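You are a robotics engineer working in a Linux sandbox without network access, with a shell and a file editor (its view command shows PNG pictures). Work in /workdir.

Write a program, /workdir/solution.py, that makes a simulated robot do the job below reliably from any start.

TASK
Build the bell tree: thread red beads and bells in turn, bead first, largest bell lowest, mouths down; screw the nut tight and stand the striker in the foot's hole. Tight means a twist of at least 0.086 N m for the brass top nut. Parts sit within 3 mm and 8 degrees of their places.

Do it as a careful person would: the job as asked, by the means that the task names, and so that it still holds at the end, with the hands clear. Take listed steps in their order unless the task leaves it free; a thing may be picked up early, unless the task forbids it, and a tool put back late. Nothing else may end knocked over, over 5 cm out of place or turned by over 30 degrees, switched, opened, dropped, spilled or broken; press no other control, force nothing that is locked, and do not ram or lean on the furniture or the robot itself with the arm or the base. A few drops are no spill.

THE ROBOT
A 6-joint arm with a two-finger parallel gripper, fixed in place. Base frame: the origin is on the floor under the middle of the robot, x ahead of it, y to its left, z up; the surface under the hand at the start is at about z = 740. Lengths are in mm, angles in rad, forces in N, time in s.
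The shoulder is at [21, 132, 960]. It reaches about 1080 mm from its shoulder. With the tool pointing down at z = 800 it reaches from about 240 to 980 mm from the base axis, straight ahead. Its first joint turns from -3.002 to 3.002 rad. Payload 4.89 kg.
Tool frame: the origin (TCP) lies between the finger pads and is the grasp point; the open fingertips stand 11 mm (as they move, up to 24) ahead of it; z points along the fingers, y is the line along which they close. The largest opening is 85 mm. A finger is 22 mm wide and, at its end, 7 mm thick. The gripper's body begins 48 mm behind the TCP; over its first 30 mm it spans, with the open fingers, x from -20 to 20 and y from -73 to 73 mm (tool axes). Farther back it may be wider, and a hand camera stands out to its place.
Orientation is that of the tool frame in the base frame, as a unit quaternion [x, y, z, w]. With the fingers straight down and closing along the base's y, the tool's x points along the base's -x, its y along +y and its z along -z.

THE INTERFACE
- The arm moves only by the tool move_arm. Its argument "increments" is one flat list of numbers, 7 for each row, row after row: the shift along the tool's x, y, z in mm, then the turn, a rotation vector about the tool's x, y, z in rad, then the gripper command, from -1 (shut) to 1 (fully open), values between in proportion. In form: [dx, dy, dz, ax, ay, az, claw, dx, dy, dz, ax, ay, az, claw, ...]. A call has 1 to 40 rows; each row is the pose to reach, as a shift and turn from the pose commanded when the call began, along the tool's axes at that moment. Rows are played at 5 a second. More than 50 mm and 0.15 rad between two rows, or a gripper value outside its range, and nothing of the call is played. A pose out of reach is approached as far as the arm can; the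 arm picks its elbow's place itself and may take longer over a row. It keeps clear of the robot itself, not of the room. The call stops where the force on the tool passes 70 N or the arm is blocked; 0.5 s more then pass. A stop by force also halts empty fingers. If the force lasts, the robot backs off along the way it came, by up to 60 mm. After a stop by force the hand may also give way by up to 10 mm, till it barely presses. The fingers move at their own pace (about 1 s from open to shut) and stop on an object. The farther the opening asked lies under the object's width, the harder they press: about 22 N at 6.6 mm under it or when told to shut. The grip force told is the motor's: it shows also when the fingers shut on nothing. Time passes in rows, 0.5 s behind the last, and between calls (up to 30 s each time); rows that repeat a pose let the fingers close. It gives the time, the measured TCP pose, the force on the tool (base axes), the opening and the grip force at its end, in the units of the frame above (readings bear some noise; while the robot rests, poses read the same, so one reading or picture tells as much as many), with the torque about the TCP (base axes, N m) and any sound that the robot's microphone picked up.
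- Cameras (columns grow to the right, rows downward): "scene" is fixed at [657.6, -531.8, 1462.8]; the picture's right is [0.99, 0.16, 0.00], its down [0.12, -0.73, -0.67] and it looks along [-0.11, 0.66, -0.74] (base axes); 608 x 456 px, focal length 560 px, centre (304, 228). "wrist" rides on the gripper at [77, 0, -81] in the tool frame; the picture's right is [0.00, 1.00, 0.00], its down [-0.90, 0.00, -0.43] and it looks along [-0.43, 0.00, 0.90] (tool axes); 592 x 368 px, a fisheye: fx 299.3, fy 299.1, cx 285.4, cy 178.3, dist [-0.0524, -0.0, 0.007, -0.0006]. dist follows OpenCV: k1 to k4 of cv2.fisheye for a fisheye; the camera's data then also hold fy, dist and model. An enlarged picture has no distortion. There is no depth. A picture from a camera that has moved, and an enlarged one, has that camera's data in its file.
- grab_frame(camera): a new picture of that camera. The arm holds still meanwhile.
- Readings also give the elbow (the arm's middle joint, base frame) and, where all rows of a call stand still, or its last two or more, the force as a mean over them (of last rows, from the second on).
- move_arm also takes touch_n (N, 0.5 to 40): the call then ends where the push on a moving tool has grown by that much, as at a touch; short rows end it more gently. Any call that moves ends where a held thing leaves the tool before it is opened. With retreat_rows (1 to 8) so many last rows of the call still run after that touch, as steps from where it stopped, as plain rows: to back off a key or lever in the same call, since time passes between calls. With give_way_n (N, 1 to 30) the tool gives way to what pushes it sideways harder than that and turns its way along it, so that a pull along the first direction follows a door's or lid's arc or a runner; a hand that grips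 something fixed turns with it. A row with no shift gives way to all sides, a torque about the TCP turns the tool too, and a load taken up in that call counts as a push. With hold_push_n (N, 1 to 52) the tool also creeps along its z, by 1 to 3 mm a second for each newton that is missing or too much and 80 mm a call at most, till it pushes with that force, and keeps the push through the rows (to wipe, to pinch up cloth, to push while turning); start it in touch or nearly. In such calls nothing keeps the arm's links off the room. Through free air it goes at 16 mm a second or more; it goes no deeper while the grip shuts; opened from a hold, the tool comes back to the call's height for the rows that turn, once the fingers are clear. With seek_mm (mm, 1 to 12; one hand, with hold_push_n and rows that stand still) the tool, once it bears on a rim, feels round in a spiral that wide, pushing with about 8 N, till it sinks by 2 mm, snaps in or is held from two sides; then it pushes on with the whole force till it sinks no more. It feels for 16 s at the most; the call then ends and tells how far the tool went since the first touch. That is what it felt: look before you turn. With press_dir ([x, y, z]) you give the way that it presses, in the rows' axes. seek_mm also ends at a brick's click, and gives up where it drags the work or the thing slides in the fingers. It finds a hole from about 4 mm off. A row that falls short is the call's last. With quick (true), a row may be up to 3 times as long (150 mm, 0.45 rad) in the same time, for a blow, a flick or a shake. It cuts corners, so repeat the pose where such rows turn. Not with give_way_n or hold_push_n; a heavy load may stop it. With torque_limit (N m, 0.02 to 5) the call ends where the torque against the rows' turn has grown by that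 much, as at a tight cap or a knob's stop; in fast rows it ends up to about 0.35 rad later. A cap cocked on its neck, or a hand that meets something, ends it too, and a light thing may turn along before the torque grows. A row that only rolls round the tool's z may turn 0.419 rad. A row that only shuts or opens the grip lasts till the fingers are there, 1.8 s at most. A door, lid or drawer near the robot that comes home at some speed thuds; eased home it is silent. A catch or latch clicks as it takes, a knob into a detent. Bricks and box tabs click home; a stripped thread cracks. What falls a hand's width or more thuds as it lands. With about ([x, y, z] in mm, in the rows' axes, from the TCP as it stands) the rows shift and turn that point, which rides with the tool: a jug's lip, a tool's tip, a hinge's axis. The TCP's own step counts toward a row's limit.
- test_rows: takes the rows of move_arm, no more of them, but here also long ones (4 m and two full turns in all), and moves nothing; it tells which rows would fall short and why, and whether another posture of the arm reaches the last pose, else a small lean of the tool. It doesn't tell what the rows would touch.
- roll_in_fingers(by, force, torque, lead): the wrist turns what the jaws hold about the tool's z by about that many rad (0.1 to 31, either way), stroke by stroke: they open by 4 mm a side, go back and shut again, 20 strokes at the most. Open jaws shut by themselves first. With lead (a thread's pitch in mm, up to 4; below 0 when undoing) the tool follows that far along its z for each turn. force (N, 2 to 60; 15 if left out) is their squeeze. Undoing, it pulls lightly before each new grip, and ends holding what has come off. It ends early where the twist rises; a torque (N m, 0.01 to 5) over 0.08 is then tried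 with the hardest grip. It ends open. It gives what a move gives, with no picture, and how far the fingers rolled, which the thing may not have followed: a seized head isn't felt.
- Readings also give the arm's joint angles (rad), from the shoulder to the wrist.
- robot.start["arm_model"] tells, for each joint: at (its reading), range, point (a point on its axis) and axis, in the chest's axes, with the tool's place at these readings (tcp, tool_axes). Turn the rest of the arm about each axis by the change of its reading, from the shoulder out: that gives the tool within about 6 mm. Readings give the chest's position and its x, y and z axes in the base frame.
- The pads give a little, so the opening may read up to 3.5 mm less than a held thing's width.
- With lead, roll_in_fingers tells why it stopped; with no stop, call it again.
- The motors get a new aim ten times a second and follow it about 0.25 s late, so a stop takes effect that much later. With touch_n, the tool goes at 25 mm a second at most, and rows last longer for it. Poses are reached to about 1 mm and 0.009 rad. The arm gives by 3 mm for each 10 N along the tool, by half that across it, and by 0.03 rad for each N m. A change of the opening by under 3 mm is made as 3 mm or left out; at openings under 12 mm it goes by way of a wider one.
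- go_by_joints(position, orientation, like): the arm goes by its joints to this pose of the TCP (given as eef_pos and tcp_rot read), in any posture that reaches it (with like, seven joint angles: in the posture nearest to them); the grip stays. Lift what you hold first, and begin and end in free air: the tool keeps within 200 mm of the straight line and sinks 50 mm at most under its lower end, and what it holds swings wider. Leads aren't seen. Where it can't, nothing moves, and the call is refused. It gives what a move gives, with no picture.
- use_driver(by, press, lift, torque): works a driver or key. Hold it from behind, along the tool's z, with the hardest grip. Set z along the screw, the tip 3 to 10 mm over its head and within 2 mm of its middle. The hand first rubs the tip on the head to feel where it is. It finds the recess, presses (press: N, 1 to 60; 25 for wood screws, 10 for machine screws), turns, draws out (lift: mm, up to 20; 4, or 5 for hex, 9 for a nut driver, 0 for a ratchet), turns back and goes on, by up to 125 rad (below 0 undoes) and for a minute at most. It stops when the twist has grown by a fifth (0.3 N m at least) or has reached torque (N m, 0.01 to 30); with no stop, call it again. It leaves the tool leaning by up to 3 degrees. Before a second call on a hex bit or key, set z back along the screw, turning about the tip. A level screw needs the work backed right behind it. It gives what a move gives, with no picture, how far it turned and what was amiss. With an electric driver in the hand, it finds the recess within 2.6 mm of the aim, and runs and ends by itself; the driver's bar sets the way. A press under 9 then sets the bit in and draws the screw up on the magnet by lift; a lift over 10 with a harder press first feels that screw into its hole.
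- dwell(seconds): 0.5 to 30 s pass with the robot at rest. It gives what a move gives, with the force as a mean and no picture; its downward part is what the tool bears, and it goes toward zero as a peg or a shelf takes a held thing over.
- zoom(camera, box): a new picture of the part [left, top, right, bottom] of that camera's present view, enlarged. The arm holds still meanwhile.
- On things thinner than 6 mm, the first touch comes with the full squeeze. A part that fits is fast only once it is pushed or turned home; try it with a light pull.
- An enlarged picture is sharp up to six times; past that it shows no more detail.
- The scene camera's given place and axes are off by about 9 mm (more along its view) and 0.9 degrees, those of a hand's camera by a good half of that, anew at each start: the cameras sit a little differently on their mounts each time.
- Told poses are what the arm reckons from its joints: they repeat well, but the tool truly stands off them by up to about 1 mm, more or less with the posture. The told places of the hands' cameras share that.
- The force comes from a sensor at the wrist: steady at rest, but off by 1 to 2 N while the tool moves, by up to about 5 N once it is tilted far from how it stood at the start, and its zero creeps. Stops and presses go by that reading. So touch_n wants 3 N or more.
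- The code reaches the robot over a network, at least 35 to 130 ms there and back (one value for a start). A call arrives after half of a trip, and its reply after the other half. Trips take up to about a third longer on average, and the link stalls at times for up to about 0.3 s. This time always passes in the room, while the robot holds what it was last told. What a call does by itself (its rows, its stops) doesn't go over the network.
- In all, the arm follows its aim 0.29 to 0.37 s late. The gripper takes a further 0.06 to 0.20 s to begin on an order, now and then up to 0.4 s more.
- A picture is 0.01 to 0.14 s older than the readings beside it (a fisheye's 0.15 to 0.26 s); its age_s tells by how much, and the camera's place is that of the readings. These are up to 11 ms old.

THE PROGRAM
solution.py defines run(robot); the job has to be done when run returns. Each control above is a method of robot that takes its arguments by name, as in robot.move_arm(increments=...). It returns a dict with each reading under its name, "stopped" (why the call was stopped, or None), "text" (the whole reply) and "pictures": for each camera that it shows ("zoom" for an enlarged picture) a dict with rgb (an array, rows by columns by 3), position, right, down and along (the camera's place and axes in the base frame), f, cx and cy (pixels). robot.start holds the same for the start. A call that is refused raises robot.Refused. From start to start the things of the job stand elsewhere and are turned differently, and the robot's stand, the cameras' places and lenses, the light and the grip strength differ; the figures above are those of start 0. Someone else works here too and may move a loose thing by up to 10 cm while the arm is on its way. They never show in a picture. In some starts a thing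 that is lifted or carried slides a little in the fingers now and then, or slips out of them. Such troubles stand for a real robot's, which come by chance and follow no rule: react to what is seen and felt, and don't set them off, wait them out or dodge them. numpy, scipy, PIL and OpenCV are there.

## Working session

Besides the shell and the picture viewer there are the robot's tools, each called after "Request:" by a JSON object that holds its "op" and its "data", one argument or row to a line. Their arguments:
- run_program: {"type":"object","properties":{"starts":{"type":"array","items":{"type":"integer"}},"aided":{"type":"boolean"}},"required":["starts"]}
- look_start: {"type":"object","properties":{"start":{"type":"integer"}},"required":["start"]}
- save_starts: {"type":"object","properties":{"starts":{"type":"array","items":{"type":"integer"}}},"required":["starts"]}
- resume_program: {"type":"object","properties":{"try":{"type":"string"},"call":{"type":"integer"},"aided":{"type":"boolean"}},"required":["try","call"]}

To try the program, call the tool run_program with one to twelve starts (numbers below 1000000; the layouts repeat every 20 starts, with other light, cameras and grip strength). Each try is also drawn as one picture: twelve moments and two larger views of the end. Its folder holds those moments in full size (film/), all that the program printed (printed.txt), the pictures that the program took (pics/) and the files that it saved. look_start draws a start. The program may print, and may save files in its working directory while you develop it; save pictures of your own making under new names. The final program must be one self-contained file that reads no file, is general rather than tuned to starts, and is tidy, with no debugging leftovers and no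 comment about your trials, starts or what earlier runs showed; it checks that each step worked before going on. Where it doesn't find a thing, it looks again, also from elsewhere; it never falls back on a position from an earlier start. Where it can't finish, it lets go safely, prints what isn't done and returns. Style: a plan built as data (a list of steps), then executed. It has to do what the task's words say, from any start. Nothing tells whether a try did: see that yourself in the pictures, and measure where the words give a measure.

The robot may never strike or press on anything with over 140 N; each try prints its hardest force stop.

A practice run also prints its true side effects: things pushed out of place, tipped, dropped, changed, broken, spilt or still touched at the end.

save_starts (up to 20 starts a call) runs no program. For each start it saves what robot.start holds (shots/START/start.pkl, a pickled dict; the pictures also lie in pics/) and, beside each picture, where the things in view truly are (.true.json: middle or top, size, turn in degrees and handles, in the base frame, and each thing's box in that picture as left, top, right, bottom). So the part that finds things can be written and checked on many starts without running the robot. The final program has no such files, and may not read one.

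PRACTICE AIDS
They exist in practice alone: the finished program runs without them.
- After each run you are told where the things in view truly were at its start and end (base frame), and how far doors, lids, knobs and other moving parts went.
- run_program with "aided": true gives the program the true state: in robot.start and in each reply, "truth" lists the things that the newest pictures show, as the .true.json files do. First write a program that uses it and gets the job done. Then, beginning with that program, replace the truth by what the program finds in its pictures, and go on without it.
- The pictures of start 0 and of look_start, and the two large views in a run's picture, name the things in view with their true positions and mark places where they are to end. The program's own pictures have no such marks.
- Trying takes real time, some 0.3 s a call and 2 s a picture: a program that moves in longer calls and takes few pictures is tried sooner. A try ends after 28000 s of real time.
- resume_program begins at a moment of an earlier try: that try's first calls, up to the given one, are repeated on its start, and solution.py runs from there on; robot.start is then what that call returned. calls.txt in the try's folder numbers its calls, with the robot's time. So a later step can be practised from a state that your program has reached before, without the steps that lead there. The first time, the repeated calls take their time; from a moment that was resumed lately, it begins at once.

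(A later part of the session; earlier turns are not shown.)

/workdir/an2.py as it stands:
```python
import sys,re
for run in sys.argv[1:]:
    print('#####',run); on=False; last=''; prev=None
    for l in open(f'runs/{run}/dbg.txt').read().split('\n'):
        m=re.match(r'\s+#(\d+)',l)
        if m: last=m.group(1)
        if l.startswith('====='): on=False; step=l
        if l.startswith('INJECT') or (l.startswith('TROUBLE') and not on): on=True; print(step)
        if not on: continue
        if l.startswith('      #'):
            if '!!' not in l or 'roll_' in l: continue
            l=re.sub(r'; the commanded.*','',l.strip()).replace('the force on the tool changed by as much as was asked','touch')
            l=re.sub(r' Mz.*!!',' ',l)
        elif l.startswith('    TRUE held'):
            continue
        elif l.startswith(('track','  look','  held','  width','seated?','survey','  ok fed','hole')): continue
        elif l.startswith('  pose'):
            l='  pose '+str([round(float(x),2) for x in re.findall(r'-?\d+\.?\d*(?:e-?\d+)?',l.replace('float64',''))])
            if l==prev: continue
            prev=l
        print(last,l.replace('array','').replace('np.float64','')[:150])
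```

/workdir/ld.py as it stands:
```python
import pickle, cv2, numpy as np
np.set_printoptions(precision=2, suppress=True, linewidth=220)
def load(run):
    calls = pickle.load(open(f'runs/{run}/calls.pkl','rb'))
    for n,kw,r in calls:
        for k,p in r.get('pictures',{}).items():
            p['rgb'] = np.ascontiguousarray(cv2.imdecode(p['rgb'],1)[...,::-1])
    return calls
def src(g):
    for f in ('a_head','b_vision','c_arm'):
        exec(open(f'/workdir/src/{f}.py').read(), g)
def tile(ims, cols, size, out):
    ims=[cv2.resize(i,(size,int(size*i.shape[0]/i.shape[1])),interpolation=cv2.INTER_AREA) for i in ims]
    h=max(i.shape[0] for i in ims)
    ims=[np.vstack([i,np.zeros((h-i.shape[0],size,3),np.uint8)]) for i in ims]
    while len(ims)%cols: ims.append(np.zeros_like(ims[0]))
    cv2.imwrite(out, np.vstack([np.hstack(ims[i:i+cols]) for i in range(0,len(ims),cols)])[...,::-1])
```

```bash
cd /workdir && python3 an2.py 017_start19 017_start7 | grep -v "pose \[0.0, 0.0, 6.0\|not it large\|thud$" ; cat > tmp.py <<'E'
from ld import *
from scipy.spatial.transform import Rotation as R
c=pickle.load(open('runs/017_start4/calls.pkl','rb'))
m=c[0][2]['arm_model']
def fk(q):
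    P=np.array(m['point']+[m['tcp']],float);A=np.array(m['axis'],float)
    for i in range(7):
        if i==2: continue
        r=R.from_rotvec(A[i]*(q[i]-m['at'][i]))
        P[i+1:]=P[i]+r.apply(P[i+1:]-P[i]); 
        if i<6: A[i+1:]=r.apply(A[i+1:])
    return P+[0,0,960]
for i in (366,367,368,371):
    r=c[i][2]; print(i,r['eef_pos'],r['joint angles'],fk(r['joint angles'])[3:].round().tolist())
E
python3 tmp.py
```

```text
##### 017_start19
===== thread the bead
58 INJECT drop bead
63     TRUE new red spacer bead [586.   9. 776.] tilt 0
63 TROUBLE injected slip
75   pose [-0.4, 0.0, -5.41]
79   pose [-0.3, 0.0, -5.41]
98     TRUE new red spacer bead [578.  62. 776.] tilt 0
102   ok seated bead ((-0.2362644150966844), 0.33646827267169493)
===== thread the largest bell
121 INJECT drop largest bell
124     TRUE new largest chime bell [678. 257. 768.] tilt 176
124 TROUBLE injected slip
137 not there largest bell 115
152 examined largest bell 4 (([679.36, 257.76, 768.99]), ([ 0.04, -0.04, -1.  ]), (758.6725162338918), 0.15474351074452877)
152   pose [-0.84, -0.9, -4.01]
165 setting upright 2.18
165   pose [-0.8, 0.65, 6.0]
170 #170 move_ 189.4 [607.1, 300.8, 804.5] F [-0.5, -0.1, 1.1]  stopped in row 4: touch
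171     TRUE new largest chime bell [648. 263. 768.] tilt 180
175 not there largest bell 115
190 examined largest bell 4 (([649.31, 263.58, 768.91]), ([ 0.01, -0.  , -1.  ]), (758.8293878750761), 0.20451194026286973)
190   pose [-0.24, -0.9, -2.65]
194   pose [-0.24, 0.45, 5.78]
206 setting upright -2.7
206   pose [-0.2, -0.9, 6.0]
211 #211 move_ 239.9 [614.1, 299.5, 795.8] F [1.0, -0.5, -1.1]  stopped in row 5: touch
212     TRUE new largest chime bell [568. 302. 768.] tilt 180
217 not there largest bell 115
232 examined largest bell 4 (([569.22, 301.48, 768.96]), ([ 0.01,  0.01, -1.  ]), (758.8443537097273), 0.16389650238773396)
232   pose [0.64, -0.9, 6.0]
245 setting upright 2.22
245   pose [-0.6, 0.65, 5.4]
251 #251 move_ 287.8 [606.2, 300.8, 805.5] F [-0.5, 0.9, 0.7]  stopped in row 4: touch
252     TRUE new largest chime bell [654. 279. 768.] tilt 180
256 not there largest bell 115
271 examined largest bell 4 (([654.9 , 279.23, 768.86]), ([ 0.03,  0.02, -1.  ]), (758.6644001851504), 0.17495788891755196)
271   pose [0.35, -0.75, 2.13]
275   pose [0.35, -0.75, 2.14]
284 setting upright 2.36
284   pose [-0.6, 0.65, 4.41]
288 #288 move_ 330.4 [607.5, 300.3, 802.6] F [0.3, 0.8, 1.1]  stopped in row 4: touch
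289     TRUE new largest chime bell [649. 283. 768.] tilt 180
289 TROUBLE the largest bell doesn't stay upright
298   pose [0.8, 0.0, 6.0]
302 not there largest bell 115
317 examined largest bell 4 (([650.11, 282.77, 769.38]), ([ 0.03,  0.02, -1.  ]), (759.1792938579017), 0.20106118706268436)
317   pose [-2.61, -0.9, 4.73]
321   pose [-2.61, -0.9, 4.88]
330 setting upright 2.28
330   pose [-2.1, 0.65, 5.02]
331 #331 move_ 379.8 [636.8, 272.8, 971.0] F [1.0, 2.2, -0.3]  heard: thud stopped in row 5: the held thing left the tool
331     TRUE new largest chime bell [595. 331. 768.] tilt 0
331 grip doubtful 25.5 1.5
332 TROUBLE the largest bell slipped out of the fingers
352 examined largest bell 0 None
352   pose [-0.8, 0.0, 6.0]
356 not there largest bell 115
371 examined largest bell 4 (([595.99, 331.13, 767.51]), ([ 0.01, -0.  ,  1.  ]), (757.2705974305419), 0.13238528287115742)
394     TRUE new largest chime bell [579.  62. 783.] tilt 0
398   ok seated largest bell ((0.2603040555907228), 0.5900585905470421)
===== thread the bead
417 INJECT lay bead
422     TRUE new red spacer bead [368. -53. 749.] tilt 90
424 TROUBLE injected slip
448 examined bead 4 (([368.79, -53.16, 748.67]), ([ 0.15, -0.99, -0.  ]), (739.6599023165656), 0.18976076882047352)
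448   pose [-1.53, -0.9, 6.0]
460 setting upright 0.68
460   pose [-1.5, 0.65, 6.0]
466 #466 move_ 548.9 [606.0, 315.9, 788.7] F [0.5, -0.5, -0.4]  stopped in row 15: touch
467     TRUE new red spacer bead [609. 300. 768.] tilt 0
491     TRUE new red spacer bead [579.  62. 803.] tilt 0
495   ok seated bead ((-0.7210947362387969), 0.2661388066204374)
===== thread the large bell
508 INJECT drop large bell
513     TRUE new large chime bell [614. 107. 776.] tilt 0
513 TROUBLE injected slip
526 not there large bell 115
541 examined large bell 4 (([614.97, 107.48, 776.15]), ([0.  , 0.01, 1.  ]), (765.9253786321749), 0.17474405403017287)
541   pose [0.2, 0.0, 5.96]
564     TRUE new large chime bell [579.  62. 810.] tilt 0
568   ok seated large bell ((1.1021350468714672), 0.6373578762321808)
===== take the nut
581 INJECT drop nut
586     TRUE new brass top nut [ 828. -307.  749.] tilt 0
586 TROUBLE injected slip
596 not there nut 115
611 examined nut 4 (([589.31,  13.29, 760.92]), ([-0.39, -0.03,  0.92]), (748.8915894545962), 1.652525959152186)
626 examined nut 1 None
672     TRUE new folded teal t-shirt [ 780. -558.  754.] tilt 0
700 #700 move_ 814.3 [829.6, -307.6, 766.0] F [0.4, -0.2, 0.6]  stopped in row 13: touch
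===== stand the striker in the foot's hole
730 INJECT lay striker
735     TRUE new wooden striker [359. 111. 747.] tilt 86
737 TROUBLE injected slip
747 striker None
750   pose [0.0, 0.3, 6.0]
754 not there striker 115
772 examined striker 4 (([360.43, 111.35, 746.05]), ([ 0.23, -0.97,  0.09]), (738.0386593901941), 0.3419842802450808)
772   pose [-1.45, -0.9, 6.0]
785   pose [1.6, 0.58, 6.0]
795 #795 move_ 936.7 [588.2, -1.4, 845.5] F [0.5, 1.2, 0.5]  stopped in row 9: touch
796     TRUE new wooden striker [587.  12. 794.] tilt 0
802 striker (([-1.18,  0.05,  0.  ]), 0.01924265981396341)
802 
##### 017_start7
===== thread the bead
58 INJECT drop bead
63     TRUE new red spacer bead [609. -88. 776.] tilt 0
63 TROUBLE injected slip
99     TRUE new red spacer bead [615. -39. 776.] tilt 0
103   ok seated bead ((1.1037115120441285), 0.37011320070472536)
===== thread the largest bell
122 INJECT flip largest bell
126     TRUE new largest chime bell [498.  31. 751.] tilt 173
128 TROUBLE injected slip
141 not there largest bell 115
167 examined largest bell 4 (([496.91,  32.51, 750.47]), ([-0.02,  0.02, -1.  ]), (740.2961257081265), 0.14280300272007518)
167   pose [-0.85, -0.9, 3.66]
171   pose [-0.85, -0.9, 3.54]
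180 setting upright 2.27
180   pose [-0.9, 0.65, 4.88]
185 #185 move_ 216.8 [599.2, 204.1, 802.3] F [-0.2, -1.6, 2.4]  stopped in row 4: touch
186     TRUE new largest chime bell [625. 169. 768.] tilt 180
190 not there largest bell 115
205 examined largest bell 4 (([625.36, 169.45, 768.4 ]), ([ 0.  ,  0.01, -1.  ]), (758.313797687002), 0.16278119932406407)
205   pose [1.4, 0.6, 4.35]
209   pose [1.4, 0.6, 4.24]
218 setting upright -2.55
218   pose [1.6, -0.9, 6.0]
223 #223 move_ 262.9 [600.8, 207.2, 796.4] F [1.9, -1.5, 3.9]  stopped in row 5: touch
224     TRUE new largest chime bell [598. 153. 768.] tilt 180
229 not there largest bell 115
244 examined largest bell 4 (([597.7 , 153.82, 768.  ]), ([ 0., -0., -1.]), (757.9837162339395), 0.1848912416636004)
244   pose [-0.1, -0.9, -6.0]
255 #255 move_ 298.1 [614.0, 151.3, 792.5] F [3.8, 2.0, -0.1]  stopped in row 5: touch
255     TRUE new smallest chime bell [592. 112. 768.] tilt 0
255 TROUBLE the fingers met something
275 #275 move_ 317.8 [614.5, 151.2, 788.0] F [3.8, 2.1, 0.3]  stopped in row 5: touch
275 TROUBLE the fingers met something
296 examined largest bell 4 (([597.72, 153.74, 768.45]), ([-0.  , -0.01, -1.  ]), (758.3853602721281), 0.1720669475923657)
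296   pose [-2.01, -0.9, 6.0]
309 setting upright 2.23
309   pose [-2.1, 0.65, 5.64]
314 #314 move_ 364.7 [602.3, 204.4, 802.6] F [2.9, 0.0, 1.9]  stopped in row 5: touch
315     TRUE new largest chime bell [574. 163. 768.] tilt 180
328 examined largest bell 0 None
328   pose [-0.8, 0.0, 6.0]
332 not there largest bell 115
347 examined largest bell 4 (([574.15, 163.7 , 768.4 ]), ([-0.  , -0.02, -1.  ]), (758.2960601223639), 0.16712431199102099)
347   pose [1.51, 0.6, 6.0]
357 not there largest bell 24
373 setting upright -2.51
373   pose [1.6, -0.9, 6.0]
378 #378 move_ 440.8 [601.0, 206.2, 797.1] F [0.9, -1.2, 3.9]  stopped in row 5: touch
379     TRUE new largest chime bell [601. 156. 768.] tilt 180
392 examined largest bell 0 None
392   pose [-0.8, 0.0, 6.0]
396 not there largest bell 115
411 examined largest bell 4 (([601.26, 156.35, 768.36]), ([ 0.  , -0.01, -1.  ]), (758.3114344492257), 0.16205112978699443)
411   pose [1.87, -0.9, 6.0]
424 setting upright 2.26
424   pose [-2.1, 0.65, 5.21]
429 #429 move_ 506.5 [601.3, 203.9, 803.5] F [1.7, -0.1, 2.3]  stopped in row 4: touch
443 examined largest bell 0 None
443   pose [-0.8, 0.0, 6.0]
447 not there largest bell 115
462 examined largest bell 4 (([573.44, 164.52, 768.47]), ([-0.01,  0.  , -1.  ]), (758.4268704337562), 0.17520562102904402)
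462   pose [-0.61, -0.9, 1.56]
466   pose [-0.61, -0.9, 1.54]
475 setting upright 2.25
475   pose [-0.6, 0.65, 5.23]
480 #480 move_ 565.9 [598.4, 204.2, 802.1] F [-1.7, -0.8, 2.2]  stopped in row 5: touch
481     TRUE new largest chime bell [639. 168. 768.] tilt 180
481 TROUBLE the largest bell doesn't stay upright
486 FAILED
486 
366 [431.1, 26.5, 795.0] [0.335, 0.969, 0.0, 2.459, 3.807, 2.841, -1.962] [[389.0, 122.0, 1201.0], [284.0, 85.0, 825.0], [242.0, 205.0, 825.0], [372.0, 149.0, 834.0], [431.0, 26.0, 795.0]]
367 [470.7, 15.6, 847.7] [0.23, 1.011, 0.0, 2.347, 4.419, 2.697, -2.534] [[409.0, 89.0, 1186.0], [327.0, 70.0, 803.0], [298.0, 193.0, 803.0], [403.0, 125.0, 869.0], [484.0, 12.0, 839.0]]
368 [500.8, -5.8, 856.4] [0.19, 0.983, 0.0, 2.3, 4.424, 2.702, -2.539] [[406.0, 74.0, 1196.0], [352.0, 63.0, 808.0], [328.0, 188.0, 808.0], [424.0, 114.0, 881.0], [502.0, -2.0, 856.0]]
371 [509.0, -6.8, 859.0] [0.176, 0.976, 0.0, 2.281, 4.41, 2.705, -2.55] [[405.0, 68.0, 1198.0], [361.0, 61.0, 809.0], [339.0, 186.0, 809.0], [433.0, 110.0, 883.0], [509.0, -7.0, 859.0]]
```

```bash
cd /workdir && cat > tmp.py <<'E'
from ld import *
ims=[]
for run,idx in (('017_start18',(145,149,152,155,187,190,193)),('017_start0',(471,474,494,497)),('017_start19',(451,))):
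    c=load(run)
    for i in idx:
        while not c[i][2].get('pictures') or c[i][0]!='zoom': i+=1
        im=c[i][2]['pictures']['zoom']['rgb'].copy(); cv2.putText(im,run[4:]+' '+str(i),(5,25),0,0.9,(255,0,0),2); ims.append(im)
tile(ims,4,340,'m.png')
E
python3 tmp.py
```

```text
(no output)
```

View /workdir/m.png

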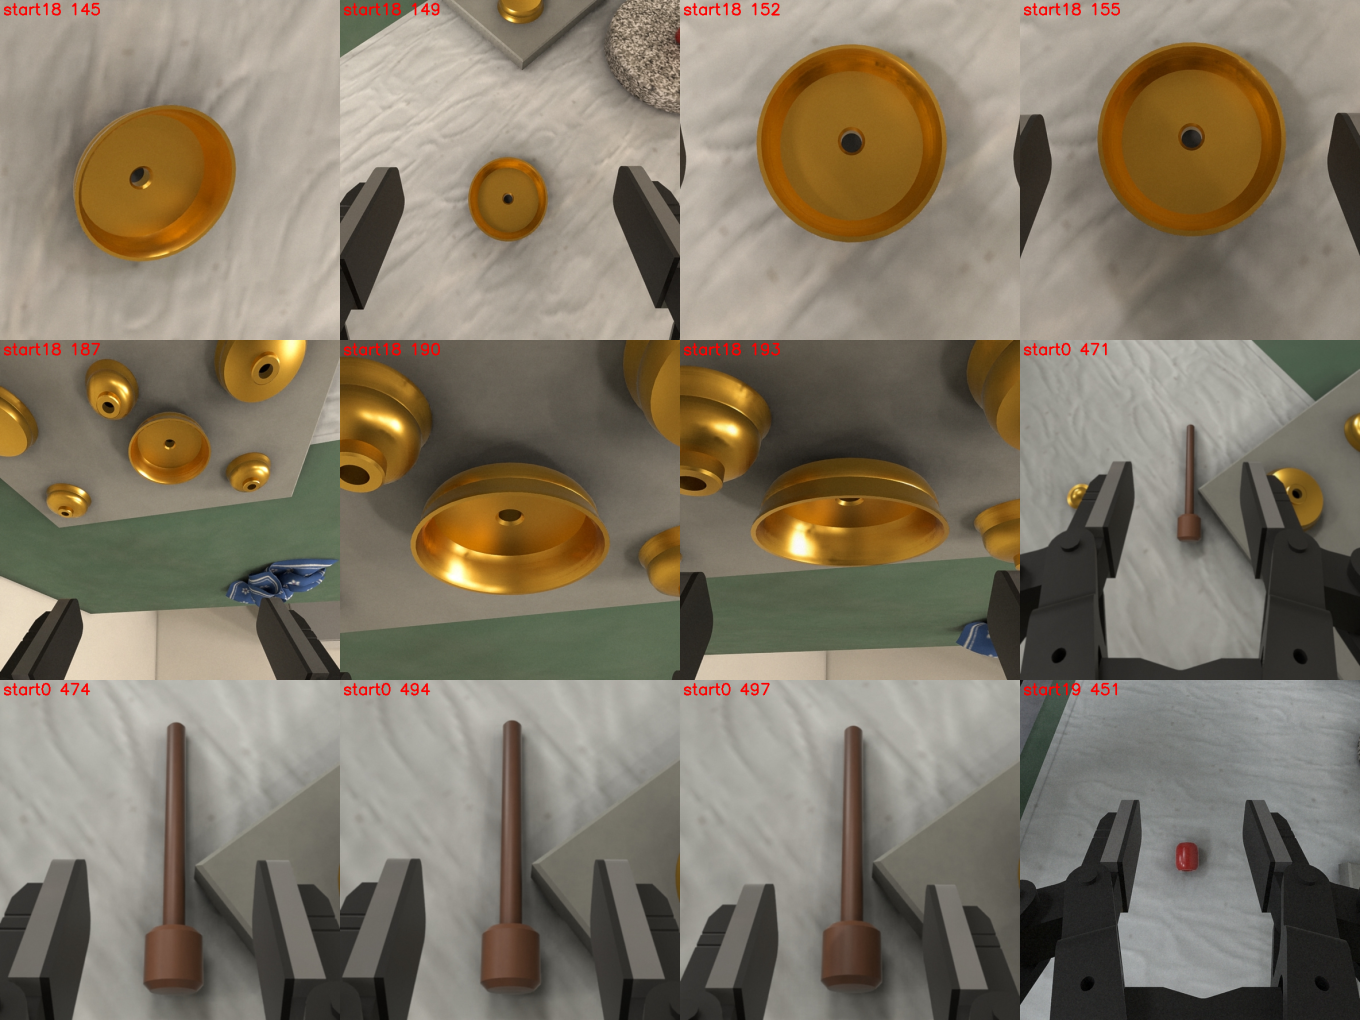

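```bash
cd /workdir; ls; wc -l src/*.py; cat mk.sh; cat src/a_head.py src/b_vision.py
```

```text
__pycache__
an.py
an2.py
base.py
cal1.py
col1.py
e1.py
e2.py
ed.py
ld.py
m.png
me9.pkl
meas.py
mk.sh
mont.py
ov.txt
ov0.png
ov1.png
overview.py
pics
prof.pkl
prof.py
prof2.py
prof3.py
runs
shots
solution.py
src
src_v1
src_v2
start0
t1.py
t2.py
t3.py
tmp.py
v1.py
  124 src/a_head.py
  283 src/b_vision.py
  200 src/c_arm.py
  643 src/d_job.py
   60 src/y_scen.py
   42 src/z_dev.py
 1352 total
#!/bin/bash
cd /workdir; cat src/a_head.py src/b_vision.py src/c_arm.py src/d_job.py $1 src/z_dev.py > solution.py; python3 -m py_compile solution.py
"""Build the bell tree: thread beads and bells, screw on the nut, stand the striker in the foot.

Lengths are in mm, angles in rad, forces in N; places are in the robot's base frame.
"""
from contextlib import suppress
from dataclasses import dataclass, field
from functools import partial

import cv2
import numpy as np
from scipy.optimize import least_squares
from scipy.spatial.transform import Rotation

UP = np.array([0.0, 0.0, 1.0])
LEVEL = np.eye(3)[:2]  # the two horizontal directions
DIRECTIONS = np.array([(np.cos(a), np.sin(a)) for a in np.linspace(0, 2 * np.pi, 48, endpoint=False)])

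# ---------------------------------------------------------------- the kit

TABLE_Z = 740.0     # a first guess; the height is measured at the stand
BOARD_HEIGHT = 18.0
FOOT_RADIUS, FOOT_HEIGHT = 66.0, 26.0
ROD_RADIUS, ROD_LENGTH = 3.0, 171.0
THREAD_LENGTH, THREAD_PITCH = 10.0, 1.0
STACK_PITCH = 26.8  # what a bead and a bell add to the stack
HOLE_OFFSET, HOLE_DEPTH = 50.0, 20.0  # the striker's hole in the foot
NUT_TORQUE = 0.13  # N m; half as much again as counts as tight


@dataclass(frozen=True)
class Kind:
    """A turned part. Its profile lists (radius, height) from its lower end up."""
    name: str
    colour: str
    profile: tuple
    grip_width: float
    sunk: float = 0.0        # how deep it stands in its board
    tolerance: float = 0.42  # the mean error of a fit that leaves no doubt

    @property
    def radius(self):
        return max(r for r, _ in self.profile)

    @property
    def height(self):
        return max(z for _, z in self.profile)


def bell(name, diameter):
    r = diameter / 2
    profile = ((r + 0.4, 0), (r - 2.6, 11.7), (1.08 * r - 5.3, 13.3), (7.4, 19.3), (6, 20))
    return Kind(name + " bell", "brass", profile, diameter - 1.7)


BEAD = Kind("bead", "red", ((6.5, 0), (8.1, 1.7), (9, 5), (9, 15), (8.1, 18.3), (6.5, 20)), 18)
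BELLS = [bell("largest", 58), bell("large", 52.8), bell("broad", 47.6),
         bell("narrow", 42.4), bell("little", 37.2), bell("smallest", 32)]
NUT = Kind("nut", "brass", ((9.6, 0), (9.6, 11.9), (6.1, 14.5), (3.5, 17), (0.1, 18)), 19)
STRIKER = Kind("striker", "wood", ((3.5, 0), (9, 77), (9, 92), (7, 96)), 18, sunk=15, tolerance=1.0)
ROD_TIP = Kind("rod tip", "brass", ((3, -10), (3, -1.1), (1.9, 0)), 6)
STRIKER_TIP = Kind("striker's tip", "wood", ((3.5, -10), (3.5, -1), (2.5, 0)), 7)
STRIKER_HEAD = Kind("striker's head", "wood", ((9, -19), (9, -4), (7, 0)), 18)
HOLE_RING = Kind("hole", "brass", ((8.2, 0), (8.2, 0.3)), 16)
KINDS = [BEAD, *BELLS, NUT, STRIKER]


@dataclass(eq=False)
class Part:
    """A part: the middle of its lower end, its axis, and the outlines that it was fitted to, with their mean error."""
    kind: Kind
    base: np.ndarray
    axis: np.ndarray = field(default_factory=UP.copy)
    seen: tuple = ()
    misfit: float = 0.0

    @property
    def middle(self):
        return self.base + self.axis * self.kind.height / 2

    @property
    def tumbled(self):
        return self.axis[2] < 0.99

    @property
    def bottom(self):
        return self.surface()[:, 2].min()

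    def surface(self, margin=0.0):
        """Points on the rings that span what can be seen of the part."""
        side = unit(np.cross(self.axis, [1, 0, 0] if abs(self.axis[0]) < 0.9 else [0, 1, 0]))
        ring = DIRECTIONS @ [side, np.cross(self.axis, side)]
        hidden = 0 if self.tumbled else self.kind.sunk
        return np.vstack([self.base + max(z, hidden) * self.axis + (r + margin) * ring for r, z in self.kind.profile])


def standing(kind, place, z):
    """A part that stands upright on a surface at the height z."""
    return Part(kind, level(place, z - kind.sunk))


def unit(v):
    return np.asarray(v, float) / np.linalg.norm(v)


def heading(yaw):
    return np.array([np.cos(yaw), np.sin(yaw), 0.0])


def bearing(direction):
    return float(np.arctan2(direction[1], direction[0]))


def level(point, z):
    return np.array([point[0], point[1], z], float)


def gap(a, b):
    """Horizontal distance."""
    return float(np.hypot(a[0] - b[0], a[1] - b[1]))


def circle(centre, radius, count=16):
    return np.array([centre + radius * heading(a) for a in np.linspace(0, 2 * np.pi, count, endpoint=False)])


# ---------------------------------------------------------------- pictures

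COLOURS = {"red": (-25, 12, 0.36), "wood": (10, 31, 0.2), "brass": (30, 62, 0.42)}  # hue from, to; least saturation


def white_balance(rgb):
    """Channel gains that turn the picture's bright, nearly grey surfaces grey."""
    pixels = cv2.GaussianBlur(rgb, (0, 0), 1.5)[::2, ::2].reshape(-1, 3) + 1.0
    pixels = pixels[(pixels.max(1) < 245) & (pixels.mean(1) >= np.median(pixels.mean(1)))]
    tints = np.log(pixels[:, [0, 2]] / pixels[:, [1]])
    tints = tints[(tints.sum(1) > -0.33) & (np.abs(tints).max(1) < 0.4)]
    if len(tints) < 100:
        return np.ones(3)
    tint = np.median(tints, 0)
    for reach in (0.15, 0.1, 0.1):
        near = tints[np.linalg.norm(tints - tint, axis=1) < reach]
        tint = np.median(near, 0) if len(near) else tint
    return np.exp([-tint[0], 0, -tint[1]])


class View:
    """A picture with its camera. The mount error is a shift and a turn along the camera's axes."""

    def __init__(self, picture, gains=(1, 1, 1), mount_error=np.zeros(6)):
        self.picture, self.gains = picture, gains
        axes = np.column_stack([picture["right"], picture["down"], picture["along"]])
        self.origin = picture["position"] + axes @ mount_error[:3]
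        self.axes = axes @ Rotation.from_rotvec(mount_error[3:]).as_matrix()
        self.focal = picture["f"]
        self.centre = np.array([picture["cx"], picture["cy"]])
        self.size = np.array(picture["rgb"].shape[1::-1])
        self.hsv = None

    def pixel(self, points):
        local = (np.asarray(points, float) - self.origin) @ self.axes
        if self.picture.get("model") == "fisheye":
            off = np.linalg.norm(local[..., :2], axis=-1, keepdims=True) + 1e-9
            angle = np.arctan2(off, local[..., 2:])
            bent = angle * np.polyval([*self.picture["dist"][::-1], 1], angle ** 2)
            return self.centre + self.focal * local[..., :2] * bent / off
        return self.centre + self.focal * local[..., :2] / np.maximum(local[..., 2:], 1e-6)

    def point(self, pixels, z):
        """Where the rays of pixels in an undistorted picture meet the height z."""
        slope = (np.asarray(pixels, float) - self.centre) / self.focal
        ray = np.concatenate([slope, np.ones_like(slope[..., :1])], -1) @ self.axes.T
        return self.origin + ray * (z - self.origin[2]) / np.minimum(ray[..., 2:], -1e-6)

    def scale(self, point):
        """Pixels per mm at a point."""
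        return self.focal / max((point - self.origin) @ self.axes[:, 2], 1.0)

    def shows(self, points):
        pixels = self.pixel(points)
        return bool(np.all((pixels > 0) & (pixels < self.size - 1)))

    def sample(self, image, points):
        """The image's values at a two-dimensional array of points."""
        return cv2.remap(image, self.pixel(points).astype(np.float32), None, cv2.INTER_LINEAR)

    def mask(self, colour):
        if self.hsv is None:
            smooth = cv2.GaussianBlur(self.picture["rgb"].astype(np.float32), (0, 0), 0.8)
            self.hsv = cv2.cvtColor(smooth * np.float32(self.gains) / 255, cv2.COLOR_RGB2HSV)
        low, high, saturation = COLOURS[colour]
        hue = (self.hsv[..., 0] + 180) % 360 - 180
        return ((hue > low) & (hue < high) & (self.hsv[..., 1] > saturation) & (self.hsv[..., 2] > 0.05)).astype(np.uint8)


class Outline:
    """How far a blob reaches in each direction of its picture, leaving out sides that are cut off."""

    def __init__(self, view, blob, cut):
        self.view = view
        contours = cv2.findContours(blob.astype(np.uint8), cv2.RETR_EXTERNAL, cv2.CHAIN_APPROX_NONE)[0]
        edge = max(contours, key=len)[:, 0]
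        self.middle = cv2.minEnclosingCircle(edge)[0]
        reach = edge @ DIRECTIONS.T
        at_cut = cut[edge[:, 1], edge[:, 0]] | np.any((edge < 2) | (edge > view.size - 3), axis=1)
        free = ~at_cut[reach.argmax(0)]
        self.directions, self.reach = DIRECTIONS[free], reach.max(0)[free] + 0.5

    def facing(self, direction, cosine, least):
        """Keep the side that faces a direction of the picture. None if fewer than least directions are left."""
        keep = self.directions @ direction > cosine
        self.directions, self.reach = self.directions[keep], self.reach[keep]
        return self if keep.sum() >= least else None

    def errors(self, part):
        """By how many mm the part would reach beyond the blob."""
        reach = (self.view.pixel(part.surface()) @ self.directions.T).max(0)
        return (reach - self.reach) / self.view.scale(part.middle)


def disc(radius):
    return cv2.getStructuringElement(cv2.MORPH_ELLIPSE, (2 * max(int(radius), 1) + 1,) * 2)


def grown(mask, radius):
    return cv2.dilate(mask.astype(np.uint8), disc(radius)) > 0


def filled(mask, scale):
    """The mask without specks, and with its bores and highlights filled in."""
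    mask = cv2.morphologyEx(mask, cv2.MORPH_OPEN, disc(0.3 * scale))
    mask = cv2.morphologyEx(mask, cv2.MORPH_CLOSE, disc(0.8 * scale))
    contours = cv2.findContours(mask, cv2.RETR_EXTERNAL, cv2.CHAIN_APPROX_SIMPLE)[0]
    return cv2.drawContours(np.zeros_like(mask), contours, -1, 1, cv2.FILLED)


def outlines(view, colour, scale, least_radius=5.5):
    """The outlines of the round blobs of a colour; blobs that run together are split."""
    mask = filled(view.mask(colour), scale)
    labels = cv2.connectedComponents(mask)[1]
    depth = cv2.distanceTransform(mask, cv2.DIST_L2, 5)
    rows, columns = np.indices(mask.shape)
    cores = []
    while depth.max() > least_radius * scale and len(cores) < 40:
        row, column = np.unravel_index(depth.argmax(), depth.shape)
        beyond = np.hypot(rows - row, columns - column) - depth[row, column]
        cores.append((labels[row, column], beyond, depth[row, column]))
        depth[(beyond < 0.6 * depth + 1) & (labels == labels[row, column])] = 0
    found = []
    for label, beyond, radius in cores:
        whole = labels == label
        blob = whole.copy() if colour == "wood" else whole & (beyond < 1.1 * radius)
        for other_label, other, _ in cores:
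            if other_label == label and other is not beyond:
                blob &= beyond < other
        found.append(Outline(view, blob, grown(whole & ~blob, 2)))
    return [outline for outline in found if len(outline.reach) >= 20]


def blob_at(mask, view, part):
    """The blob of the mask that covers the part's place best, or None."""
    labels = cv2.connectedComponents(mask)[1]
    place = cv2.fillConvexPoly(np.zeros_like(mask), cv2.convexHull(view.pixel(part.surface()).astype(np.int32)), 1)
    covered = labels[(place > 0) & (labels > 0)]
    return labels == np.bincount(covered).argmax() if len(covered) > 0.15 * place.sum() else None


def offsets(view, point, direction):
    """How many mm each pixel lies from a point: across a direction, and along it. Also that direction in the picture."""
    along = unit(view.pixel(point + direction) - view.pixel(point))
    offset = (np.dstack(np.indices(view.size[::-1])[::-1]) - view.pixel(point)) / view.scale(point)
    return np.abs(offset @ [along[1], -along[0]]), offset @ along, along


def held_outline(view, part):
    """The near and far edges of a part between the fingers, whose pads take on its colour; or None."""
    scale = view.scale(part.middle)
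    lane = offsets(view, part.middle, view.axes[:, 1])[0] < 0.62 * part.kind.radius
    blob = blob_at(filled(view.mask(part.kind.colour) * lane, scale), view, part)
    if blob is None:
        return None
    outline = Outline(view, blob, grown(~lane, 0.1 * part.kind.radius * scale))
    return outline if len(outline.reach) >= 6 else None


def top_outline(view, part):
    """The upper edge of a part that stands on the stand, without the rod; or None."""
    scale = view.scale(part.middle)
    across, along, upward = offsets(view, part.middle, UP)
    lane = (across < part.kind.radius + 6) & (along < part.kind.radius + part.kind.height)
    mask = filled(view.mask(part.kind.colour) * lane, scale)
    if part.kind.colour == "brass":
        mask = cv2.morphologyEx(mask, cv2.MORPH_OPEN, disc((ROD_RADIUS + 1) * scale))
    blob = blob_at(mask, view, part)
    return None if blob is None else Outline(view, blob, grown(~lane, 2)).facing(upward, 0.7, least=5)


def end_outline(view, colour, end, outward):
    """The outline of the free end of a thin shaft, or None."""
    labels = cv2.connectedComponents(filled(view.mask(colour), view.scale(end)))[1]
    across, along, ahead = offsets(view, end, outward)
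    lane = (across < 10) & (np.abs(along) < 14)
    shaft = labels[lane & (along < -8) & (labels > 0)]
    if not len(shaft):
        return None
    whole = labels == np.bincount(shaft).argmax()
    blob = whole & lane & (along > along[whole & lane].max() - 6)
    return Outline(view, blob, grown(whole & ~lane, 2)).facing(ahead, -0.01, least=20)


def fit(guess, seen, shifts=np.eye(3), turns=()):
    """Shift the part along the given directions, and turn it about the given axes, onto its outlines."""
    shifts, turns = np.reshape(shifts, (-1, 3)), np.reshape(turns, (-1, 3))

    def posed(x):
        axis = Rotation.from_rotvec(x[len(shifts):] @ turns / 10).apply(guess.axis)
        return Part(guess.kind, guess.middle + x[:len(shifts)] @ shifts - axis * guess.kind.height / 2, axis)

    def errors(x):
        part = posed(x)
        return np.concatenate([outline.errors(part) for outline in seen])

    x = least_squares(errors, np.zeros(len(shifts) + len(turns)), method="lm", max_nfev=60).x
    result = least_squares(errors, x, loss="cauchy", f_scale=0.4, max_nfev=20)
    part = posed(result.x)
    part.seen, part.misfit = tuple(seen), float(np.abs(result.fun).mean())
    return part


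def fit_any_pose(kind, middle, seen):
    """The pose, however tumbled, in which a part fits these outlines best; the worst of them is left out."""
    fits = []
    for tilt, count in ((0, 1), (0.6, 5), (1.57, 6), (2.6, 4)):
        for axis in circle(np.cos(tilt) * UP, np.sin(tilt), count):
            across = np.linalg.svd([axis])[2][1:]
            fits.append((fit(Part(kind, middle - axis * kind.height / 2, axis), seen, turns=across), across))
    best, across = min(fits, key=lambda pair: pair[0].misfit)
    return fit(best, sorted(seen, key=lambda outline: np.abs(outline.errors(best)).mean())[:-1], turns=across)


def find_rod(view, foot_z, around, reach):
    """The place on the foot where a thin upright brass line stands, or None."""
    steps = np.arange(-reach, reach, 2.5)
    places = np.dstack([*np.meshgrid(around[0] + steps, around[1] + steps), np.full((len(steps),) * 2, foot_z)])
    brass = cv2.GaussianBlur(view.mask("brass").astype(np.float32), (0, 0), 0.8)
    aside = np.cross(places - view.origin, UP)
    aside *= 11 / (np.linalg.norm(aside, axis=2, keepdims=True) + 1e-6)
    score = 0
    heights = np.linspace(3, ROD_LENGTH - 3, 24)
    for height in heights:
        line = places + height * UP
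        flanks = (view.sample(brass, line + aside) + view.sample(brass, line - aside)) / 2
        score = score + (view.sample(brass, line) - flanks) / len(heights)
    grey = cv2.cvtColor(view.picture["rgb"], cv2.COLOR_RGB2GRAY).astype(np.float32) + 5
    speckle = cv2.blur(np.abs(grey / cv2.GaussianBlur(grey, (0, 0), 2) - 1), (3, 3))
    speckled = (view.sample(speckle, places) > 0.04).astype(np.float32)
    kernel = disc(FOOT_RADIUS / 2.5).astype(np.float32)
    score *= cv2.filter2D(speckled, -1, kernel / kernel.sum())
    best = np.unravel_index(score.argmax(), score.shape)
    return places[best] if score[best] > 0.15 else None


def speckles(view, foot, reach, resolution=2.5):
    """Places and descriptors of the speckles in the plane of the foot's top."""
    steps = np.arange(-reach - 10, reach + 10, 1 / resolution)
    x, y = np.meshgrid(steps, steps)
    grey = cv2.cvtColor(view.picture["rgb"], cv2.COLOR_RGB2GRAY)
    plan = cv2.normalize(view.sample(grey, foot + np.dstack([x, y, 0 * x])), None, 0, 255, cv2.NORM_MINMAX)
    points, descriptors = cv2.SIFT_create(1500).detectAndCompute(plan, (np.hypot(x, y) < reach).astype(np.uint8))
    places = [[*((np.array(point.pt) - 0.25) / resolution + steps[0]), 0] for point in points]
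    return foot + np.reshape(places, (-1, 3)), descriptors


def match_speckles(first, second):
    """The places of the speckles that both sets have in common, or None."""
    if min(len(first[0]), len(second[0])) < 30:
        return None
    pairs = [(a.queryIdx, a.trainIdx) for a, b in cv2.BFMatcher().knnMatch(first[1], second[1], k=2)
             if a.distance < 0.8 * b.distance]
    if len(pairs) < 30:
        return None
    a, b = first[0][[i for i, _ in pairs]], second[0][[j for _, j in pairs]]
    agree = cv2.estimateAffine2D(a[:, :2].copy(), b[:, :2].copy(), ransacReprojThreshold=0.6)[1][:, 0] > 0
    return (a[agree], b[agree]) if agree.sum() >= 30 else None


def calibrate(pictures, gains, foot):
    """The hand camera's mount error and the foot's height, from several pictures of the stand.

    Also gives the largest disagreement between the pictures in mm; None if the stand isn't seen.
    """
    views = [View(picture, gains) for picture in pictures]
    marks = [speckles(view, foot, FOOT_RADIUS - 5) for view in views]
    matches = [match_speckles(marks[0], other) for other in marks[1:]]
    if any(match is None for match in matches):
        return None
    pixels = [(views[0].pixel(a[::len(a) // 30]), view.pixel(b[::len(b) // 30]))
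              for view, (a, b) in zip(views[1:], matches)]

    def errors(x):
        fixed = [View(picture, gains, x[:6]) for picture in pictures]
        apart = [(fixed[0].point(a, x[6]) - view.point(b, x[6]))[:, :2] for view, (a, b) in zip(fixed[1:], pixels)]
        shifts = np.array([np.zeros(2)] + [d.mean(0) for d in apart])
        return np.concatenate([(shifts - shifts.mean(0)).ravel(), *[(d - d.mean(0)).ravel() * 0.4 for d in apart], x[:3] / 50])

    x = least_squares(errors, [0, 0, 0, 0, 0, 0, foot[2]], x_scale=[1, 1, 1, 0.01, 0.01, 0.01, 1]).x
    return x[:6], x[6], float(np.abs(errors(x)[:2 * len(views)]).max())
```

```bash
cd /workdir; cat src/c_arm.py
```

```text
# ---------------------------------------------------------------- the arm

FULL_OPENING = 85.0
PALM = 48.0        # from the TCP back to the gripper's body
FINGER_WIDTH = 22.0
WRIST_LINKS = (242.0, 100.0, 127.0)  # from the TCP back to the forearm's end
WRIST_RADIUS = 55.0
ARM_REACH = 800.0  # of upper arm and forearm, with the elbow still bent
LEAN_RANGE = (-0.9, 0.65)  # beyond it, the wrist or the camera comes down on the table


class Trouble(Exception):
    """A step didn't work."""


def attitude(yaw, lean=0.0):
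    """The tool's axes, fingers down, facing along yaw with the camera behind; lean tips the wrist backward."""
    return (Rotation.from_euler("z", yaw) * Rotation.from_quat([0, 1, 0, 0]) * Rotation.from_euler("y", -lean)).as_matrix()


def upright_lean(axis):
    """The lean at which an axis, given in tool coordinates, points straight up."""
    return float(np.arctan2(-axis[0], -axis[2]))


def finger_reach(width):
    """How far the fingertips stand ahead of the TCP; they swing on 57 mm links."""
    return 11 + 57 * (np.sqrt(1 - (width / 114 - 0.108) ** 2) - 0.771)


def hand_spheres(opening):
    """Spheres (x, y, z, radius) in tool coordinates that enclose the fingers, the gripper and the camera."""
    half = opening / 2
    finger = [(-6, half + 4, finger_reach(opening) - 5, 6), (6, half + 4, finger_reach(opening) - 5, 6),
              (0, half + 12, -15, 15), (0, 50, -55, 22)]
    body = [(0, 0, -110, 42), (0, 0, -160, 45), (77, 0, -81, 28)]
    return np.array([(x, side * y, z, radius) for x, y, z, radius in finger for side in (1, -1)] + body)


class Arm:
    """Moves the tool in base coordinates, and takes pictures with the hand camera."""

    def __init__(self, robot):
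        self.robot, self.reading = robot, robot.start
        self.shoulder = np.add(robot.start["chest position"], robot.start["arm_model"]["point"][0])
        self.opening = min(self.width, FULL_OPENING)
        self.held = None  # the part in the fingers, in tool coordinates
        self.settled = True
        self.adopt_measured()
        picture = robot.start["pictures"]["wrist"]
        self.lens = dict(picture, position=self.axes.T @ (picture["position"] - self.position),
                         **{key: self.axes.T @ picture[key] for key in ("right", "down", "along")})
        self.gains = white_balance(picture["rgb"])
        self.mount_error = np.zeros(6)

    @property
    def position(self):
        return np.array(self.reading["eef_pos"], float)

    @property
    def axes(self):
        return Rotation.from_quat(self.reading["tcp_rot"]).as_matrix()

    @property
    def width(self):
        return self.reading["width"]

    def holds(self, kind, slack=6.0):
        return abs(self.width - kind.grip_width) < slack and self.reading["finger_force"] > 5

    @property
    def held_lean(self):
        return upright_lean(self.held.axis)

    def to_tool(self, part):
        return Part(part.kind, (part.base - self.position) @ self.axes, part.axis @ self.axes)

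    def from_tool(self, part):
        return Part(part.kind, self.position + self.axes @ part.base, self.axes @ part.axis)

    def wrist_joints(self, position, axes):
        """Where the wrist's three joints are at a pose of the tool."""
        last = position - WRIST_LINKS[0] * axes[:, 2]
        left = unit(np.cross(UP, last - self.shoulder))
        middle = last - WRIST_LINKS[1] * unit(np.cross(axes[:, 2], left))
        return np.array([last, middle, middle - WRIST_LINKS[2] * left])

    def spheres(self, position, axes, opening):
        """The centres and radii of spheres that enclose the hand and the wrist at a pose."""
        hand = hand_spheres(opening)
        centres = np.vstack([position + hand[:, :3] @ axes.T, self.wrist_joints(position, axes)])
        return centres, np.r_[hand[:, 3], [WRIST_RADIUS] * 3]

    def overreach(self, position, axes=attitude(0)):
        """By how much a pose would overstretch the arm."""
        return max(np.linalg.norm(self.wrist_joints(position, axes)[1] - self.shoulder) - ARM_REACH, 0.0)

    def within_reach(self, position):
        return position - 1.1 * self.overreach(position) * unit(level(position - self.shoulder, 0))

    def adopt_measured(self):
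        """Take the measured pose as the commanded one."""
        self.goal = self.aim = self.position
        self.aim_axes = self.axes
        joints = self.reading["joint angles"]
        yaw = np.arctan2(-self.axes[0, 1], self.axes[1, 1])
        self.yaw = yaw + 2 * np.pi * np.round((joints[0] - joints[-1] - yaw) / (2 * np.pi))
        self.lean = np.arctan2(self.axes[:, 2] @ heading(yaw), -self.axes[2, 2])

    def move(self, position=None, yaw=None, lean=None, opening=None, step=40.0, pause=0, **options):
        """Go straight to a pose in rows of at most step mm. Returns why the move was stopped, or None."""
        goal = self.goal if position is None else np.asarray(position, float)
        yaw, lean = self.yaw if yaw is None else yaw, self.lean if lean is None else lean
        self.opening = self.opening if opening is None else float(np.clip(opening, 0, FULL_OPENING))
        count = int(max(1, np.ceil(np.linalg.norm(goal - self.aim) / step),
                        np.ceil(np.hypot(yaw - self.yaw, lean - self.lean) / 0.12)))
        shares = [*np.arange(1, count + 1) / count, *[1.0] * pause]
        start = np.array([*self.aim, self.yaw, self.lean])
        poses = [start + share * (np.array([*goal, yaw, lean]) - start) for share in shares]
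        stopped = None
        while poses and not stopped:
            stopped, poses = self.play(poses[:40], options), poses[40:]
            self.check_hold()
        return stopped

    def check_hold(self):
        if self.held and not self.holds(self.held.kind):
            DBG('grip doubtful', self.width, self.reading["finger_force"])
            self.settle()
            if not self.holds(self.held.kind):
                raise Trouble(f"the {self.held.kind.name} slipped out of the fingers")

    def play(self, poses, options):
        """One call's rows; keeps track of the commanded pose, from which the next rows count."""
        rows = []
        for pose in poses:
            turn = Rotation.from_matrix(self.aim_axes.T @ attitude(*pose[3:])).as_rotvec()
            rows += [*(self.aim_axes.T @ (pose[:3] - self.aim)), *turn, 2 * self.opening / FULL_OPENING - 1]
        self.reading = self.robot.move_arm(increments=[float(x) for x in rows], **options)
        self.settled = False
        stopped, start, end = self.reading["stopped"], self.aim, poses[-1][:3]
        if stopped and "row's line" in stopped and np.linalg.norm(end - start) > 1:
            along = unit(end - start)
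            self.goal = self.aim = start + along * ((self.position - start) @ along)
        elif stopped or "hold_push_n" in options:
            self.adopt_measured()
        else:
            self.goal = self.aim = end
            self.yaw, self.lean = poses[-1][3:]
            self.aim_axes = attitude(self.yaw, self.lean)
            if not options and np.linalg.norm(end - start) > 10:
                # In free air, what is left of the error is made up for in the next moves.
                error = self.position - end
                self.aim = end + error * (0.3 if np.linalg.norm(error) < 1.5 else 0.8)
                twist = Rotation.from_matrix(self.axes @ self.aim_axes.T).as_rotvec()
                self.aim_axes = Rotation.from_rotvec(0.3 * twist).as_matrix() @ self.aim_axes
        return stopped

    def go(self, position=None, **how):
        """A move through free air."""
        stopped = self.move(position, **how)
        if stopped:
            raise Trouble(f"a move was {stopped}")
        if np.linalg.norm(self.position - self.goal) > 8:
            self.adopt_measured()
            raise Trouble("a pose was out of reach")

    def lower(self, z, step, force):
        """Go straight down to z, or until the tool touches. Returns whether it touched."""
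        return bool(self.move(level(self.goal, z), step=step, touch_n=force))

    def grip(self, opening):
        self.move(opening=opening, pause=2)

    def release(self):
        self.held = None
        self.grip(self.width + 16)

    def roll(self, by, **options):
        """Turn a nut in the fingers. Returns why the turning was stopped, or None."""
        self.reading = self.robot.roll_in_fingers(by=by, lead=float(np.sign(by)) * THREAD_PITCH, **options)
        self.opening, self.settled = self.width, False
        self.adopt_measured()
        return self.reading["stopped"]

    def settle(self):
        if not self.settled:
            self.reading, self.settled = self.robot.dwell(seconds=0.5), True

    def look(self, points):
        """An enlarged picture of the hand camera that takes in these points."""
        self.settle()
        lens = View(self.lens, mount_error=self.mount_error)
        pixels = lens.pixel((np.asarray(points) - self.position) @ self.axes)
        side = float(np.clip(np.ptp(pixels, axis=0).max() + 8, 70, lens.size.min()))
        corner = np.clip((pixels.min(0) + pixels.max(0) - side) / 2, 0, lens.size - side)
        box = [int(v) for v in (*corner, *(corner + side))]
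        return View(self.robot.zoom(camera="wrist", box=box)["pictures"]["zoom"], self.gains, self.mount_error)
```

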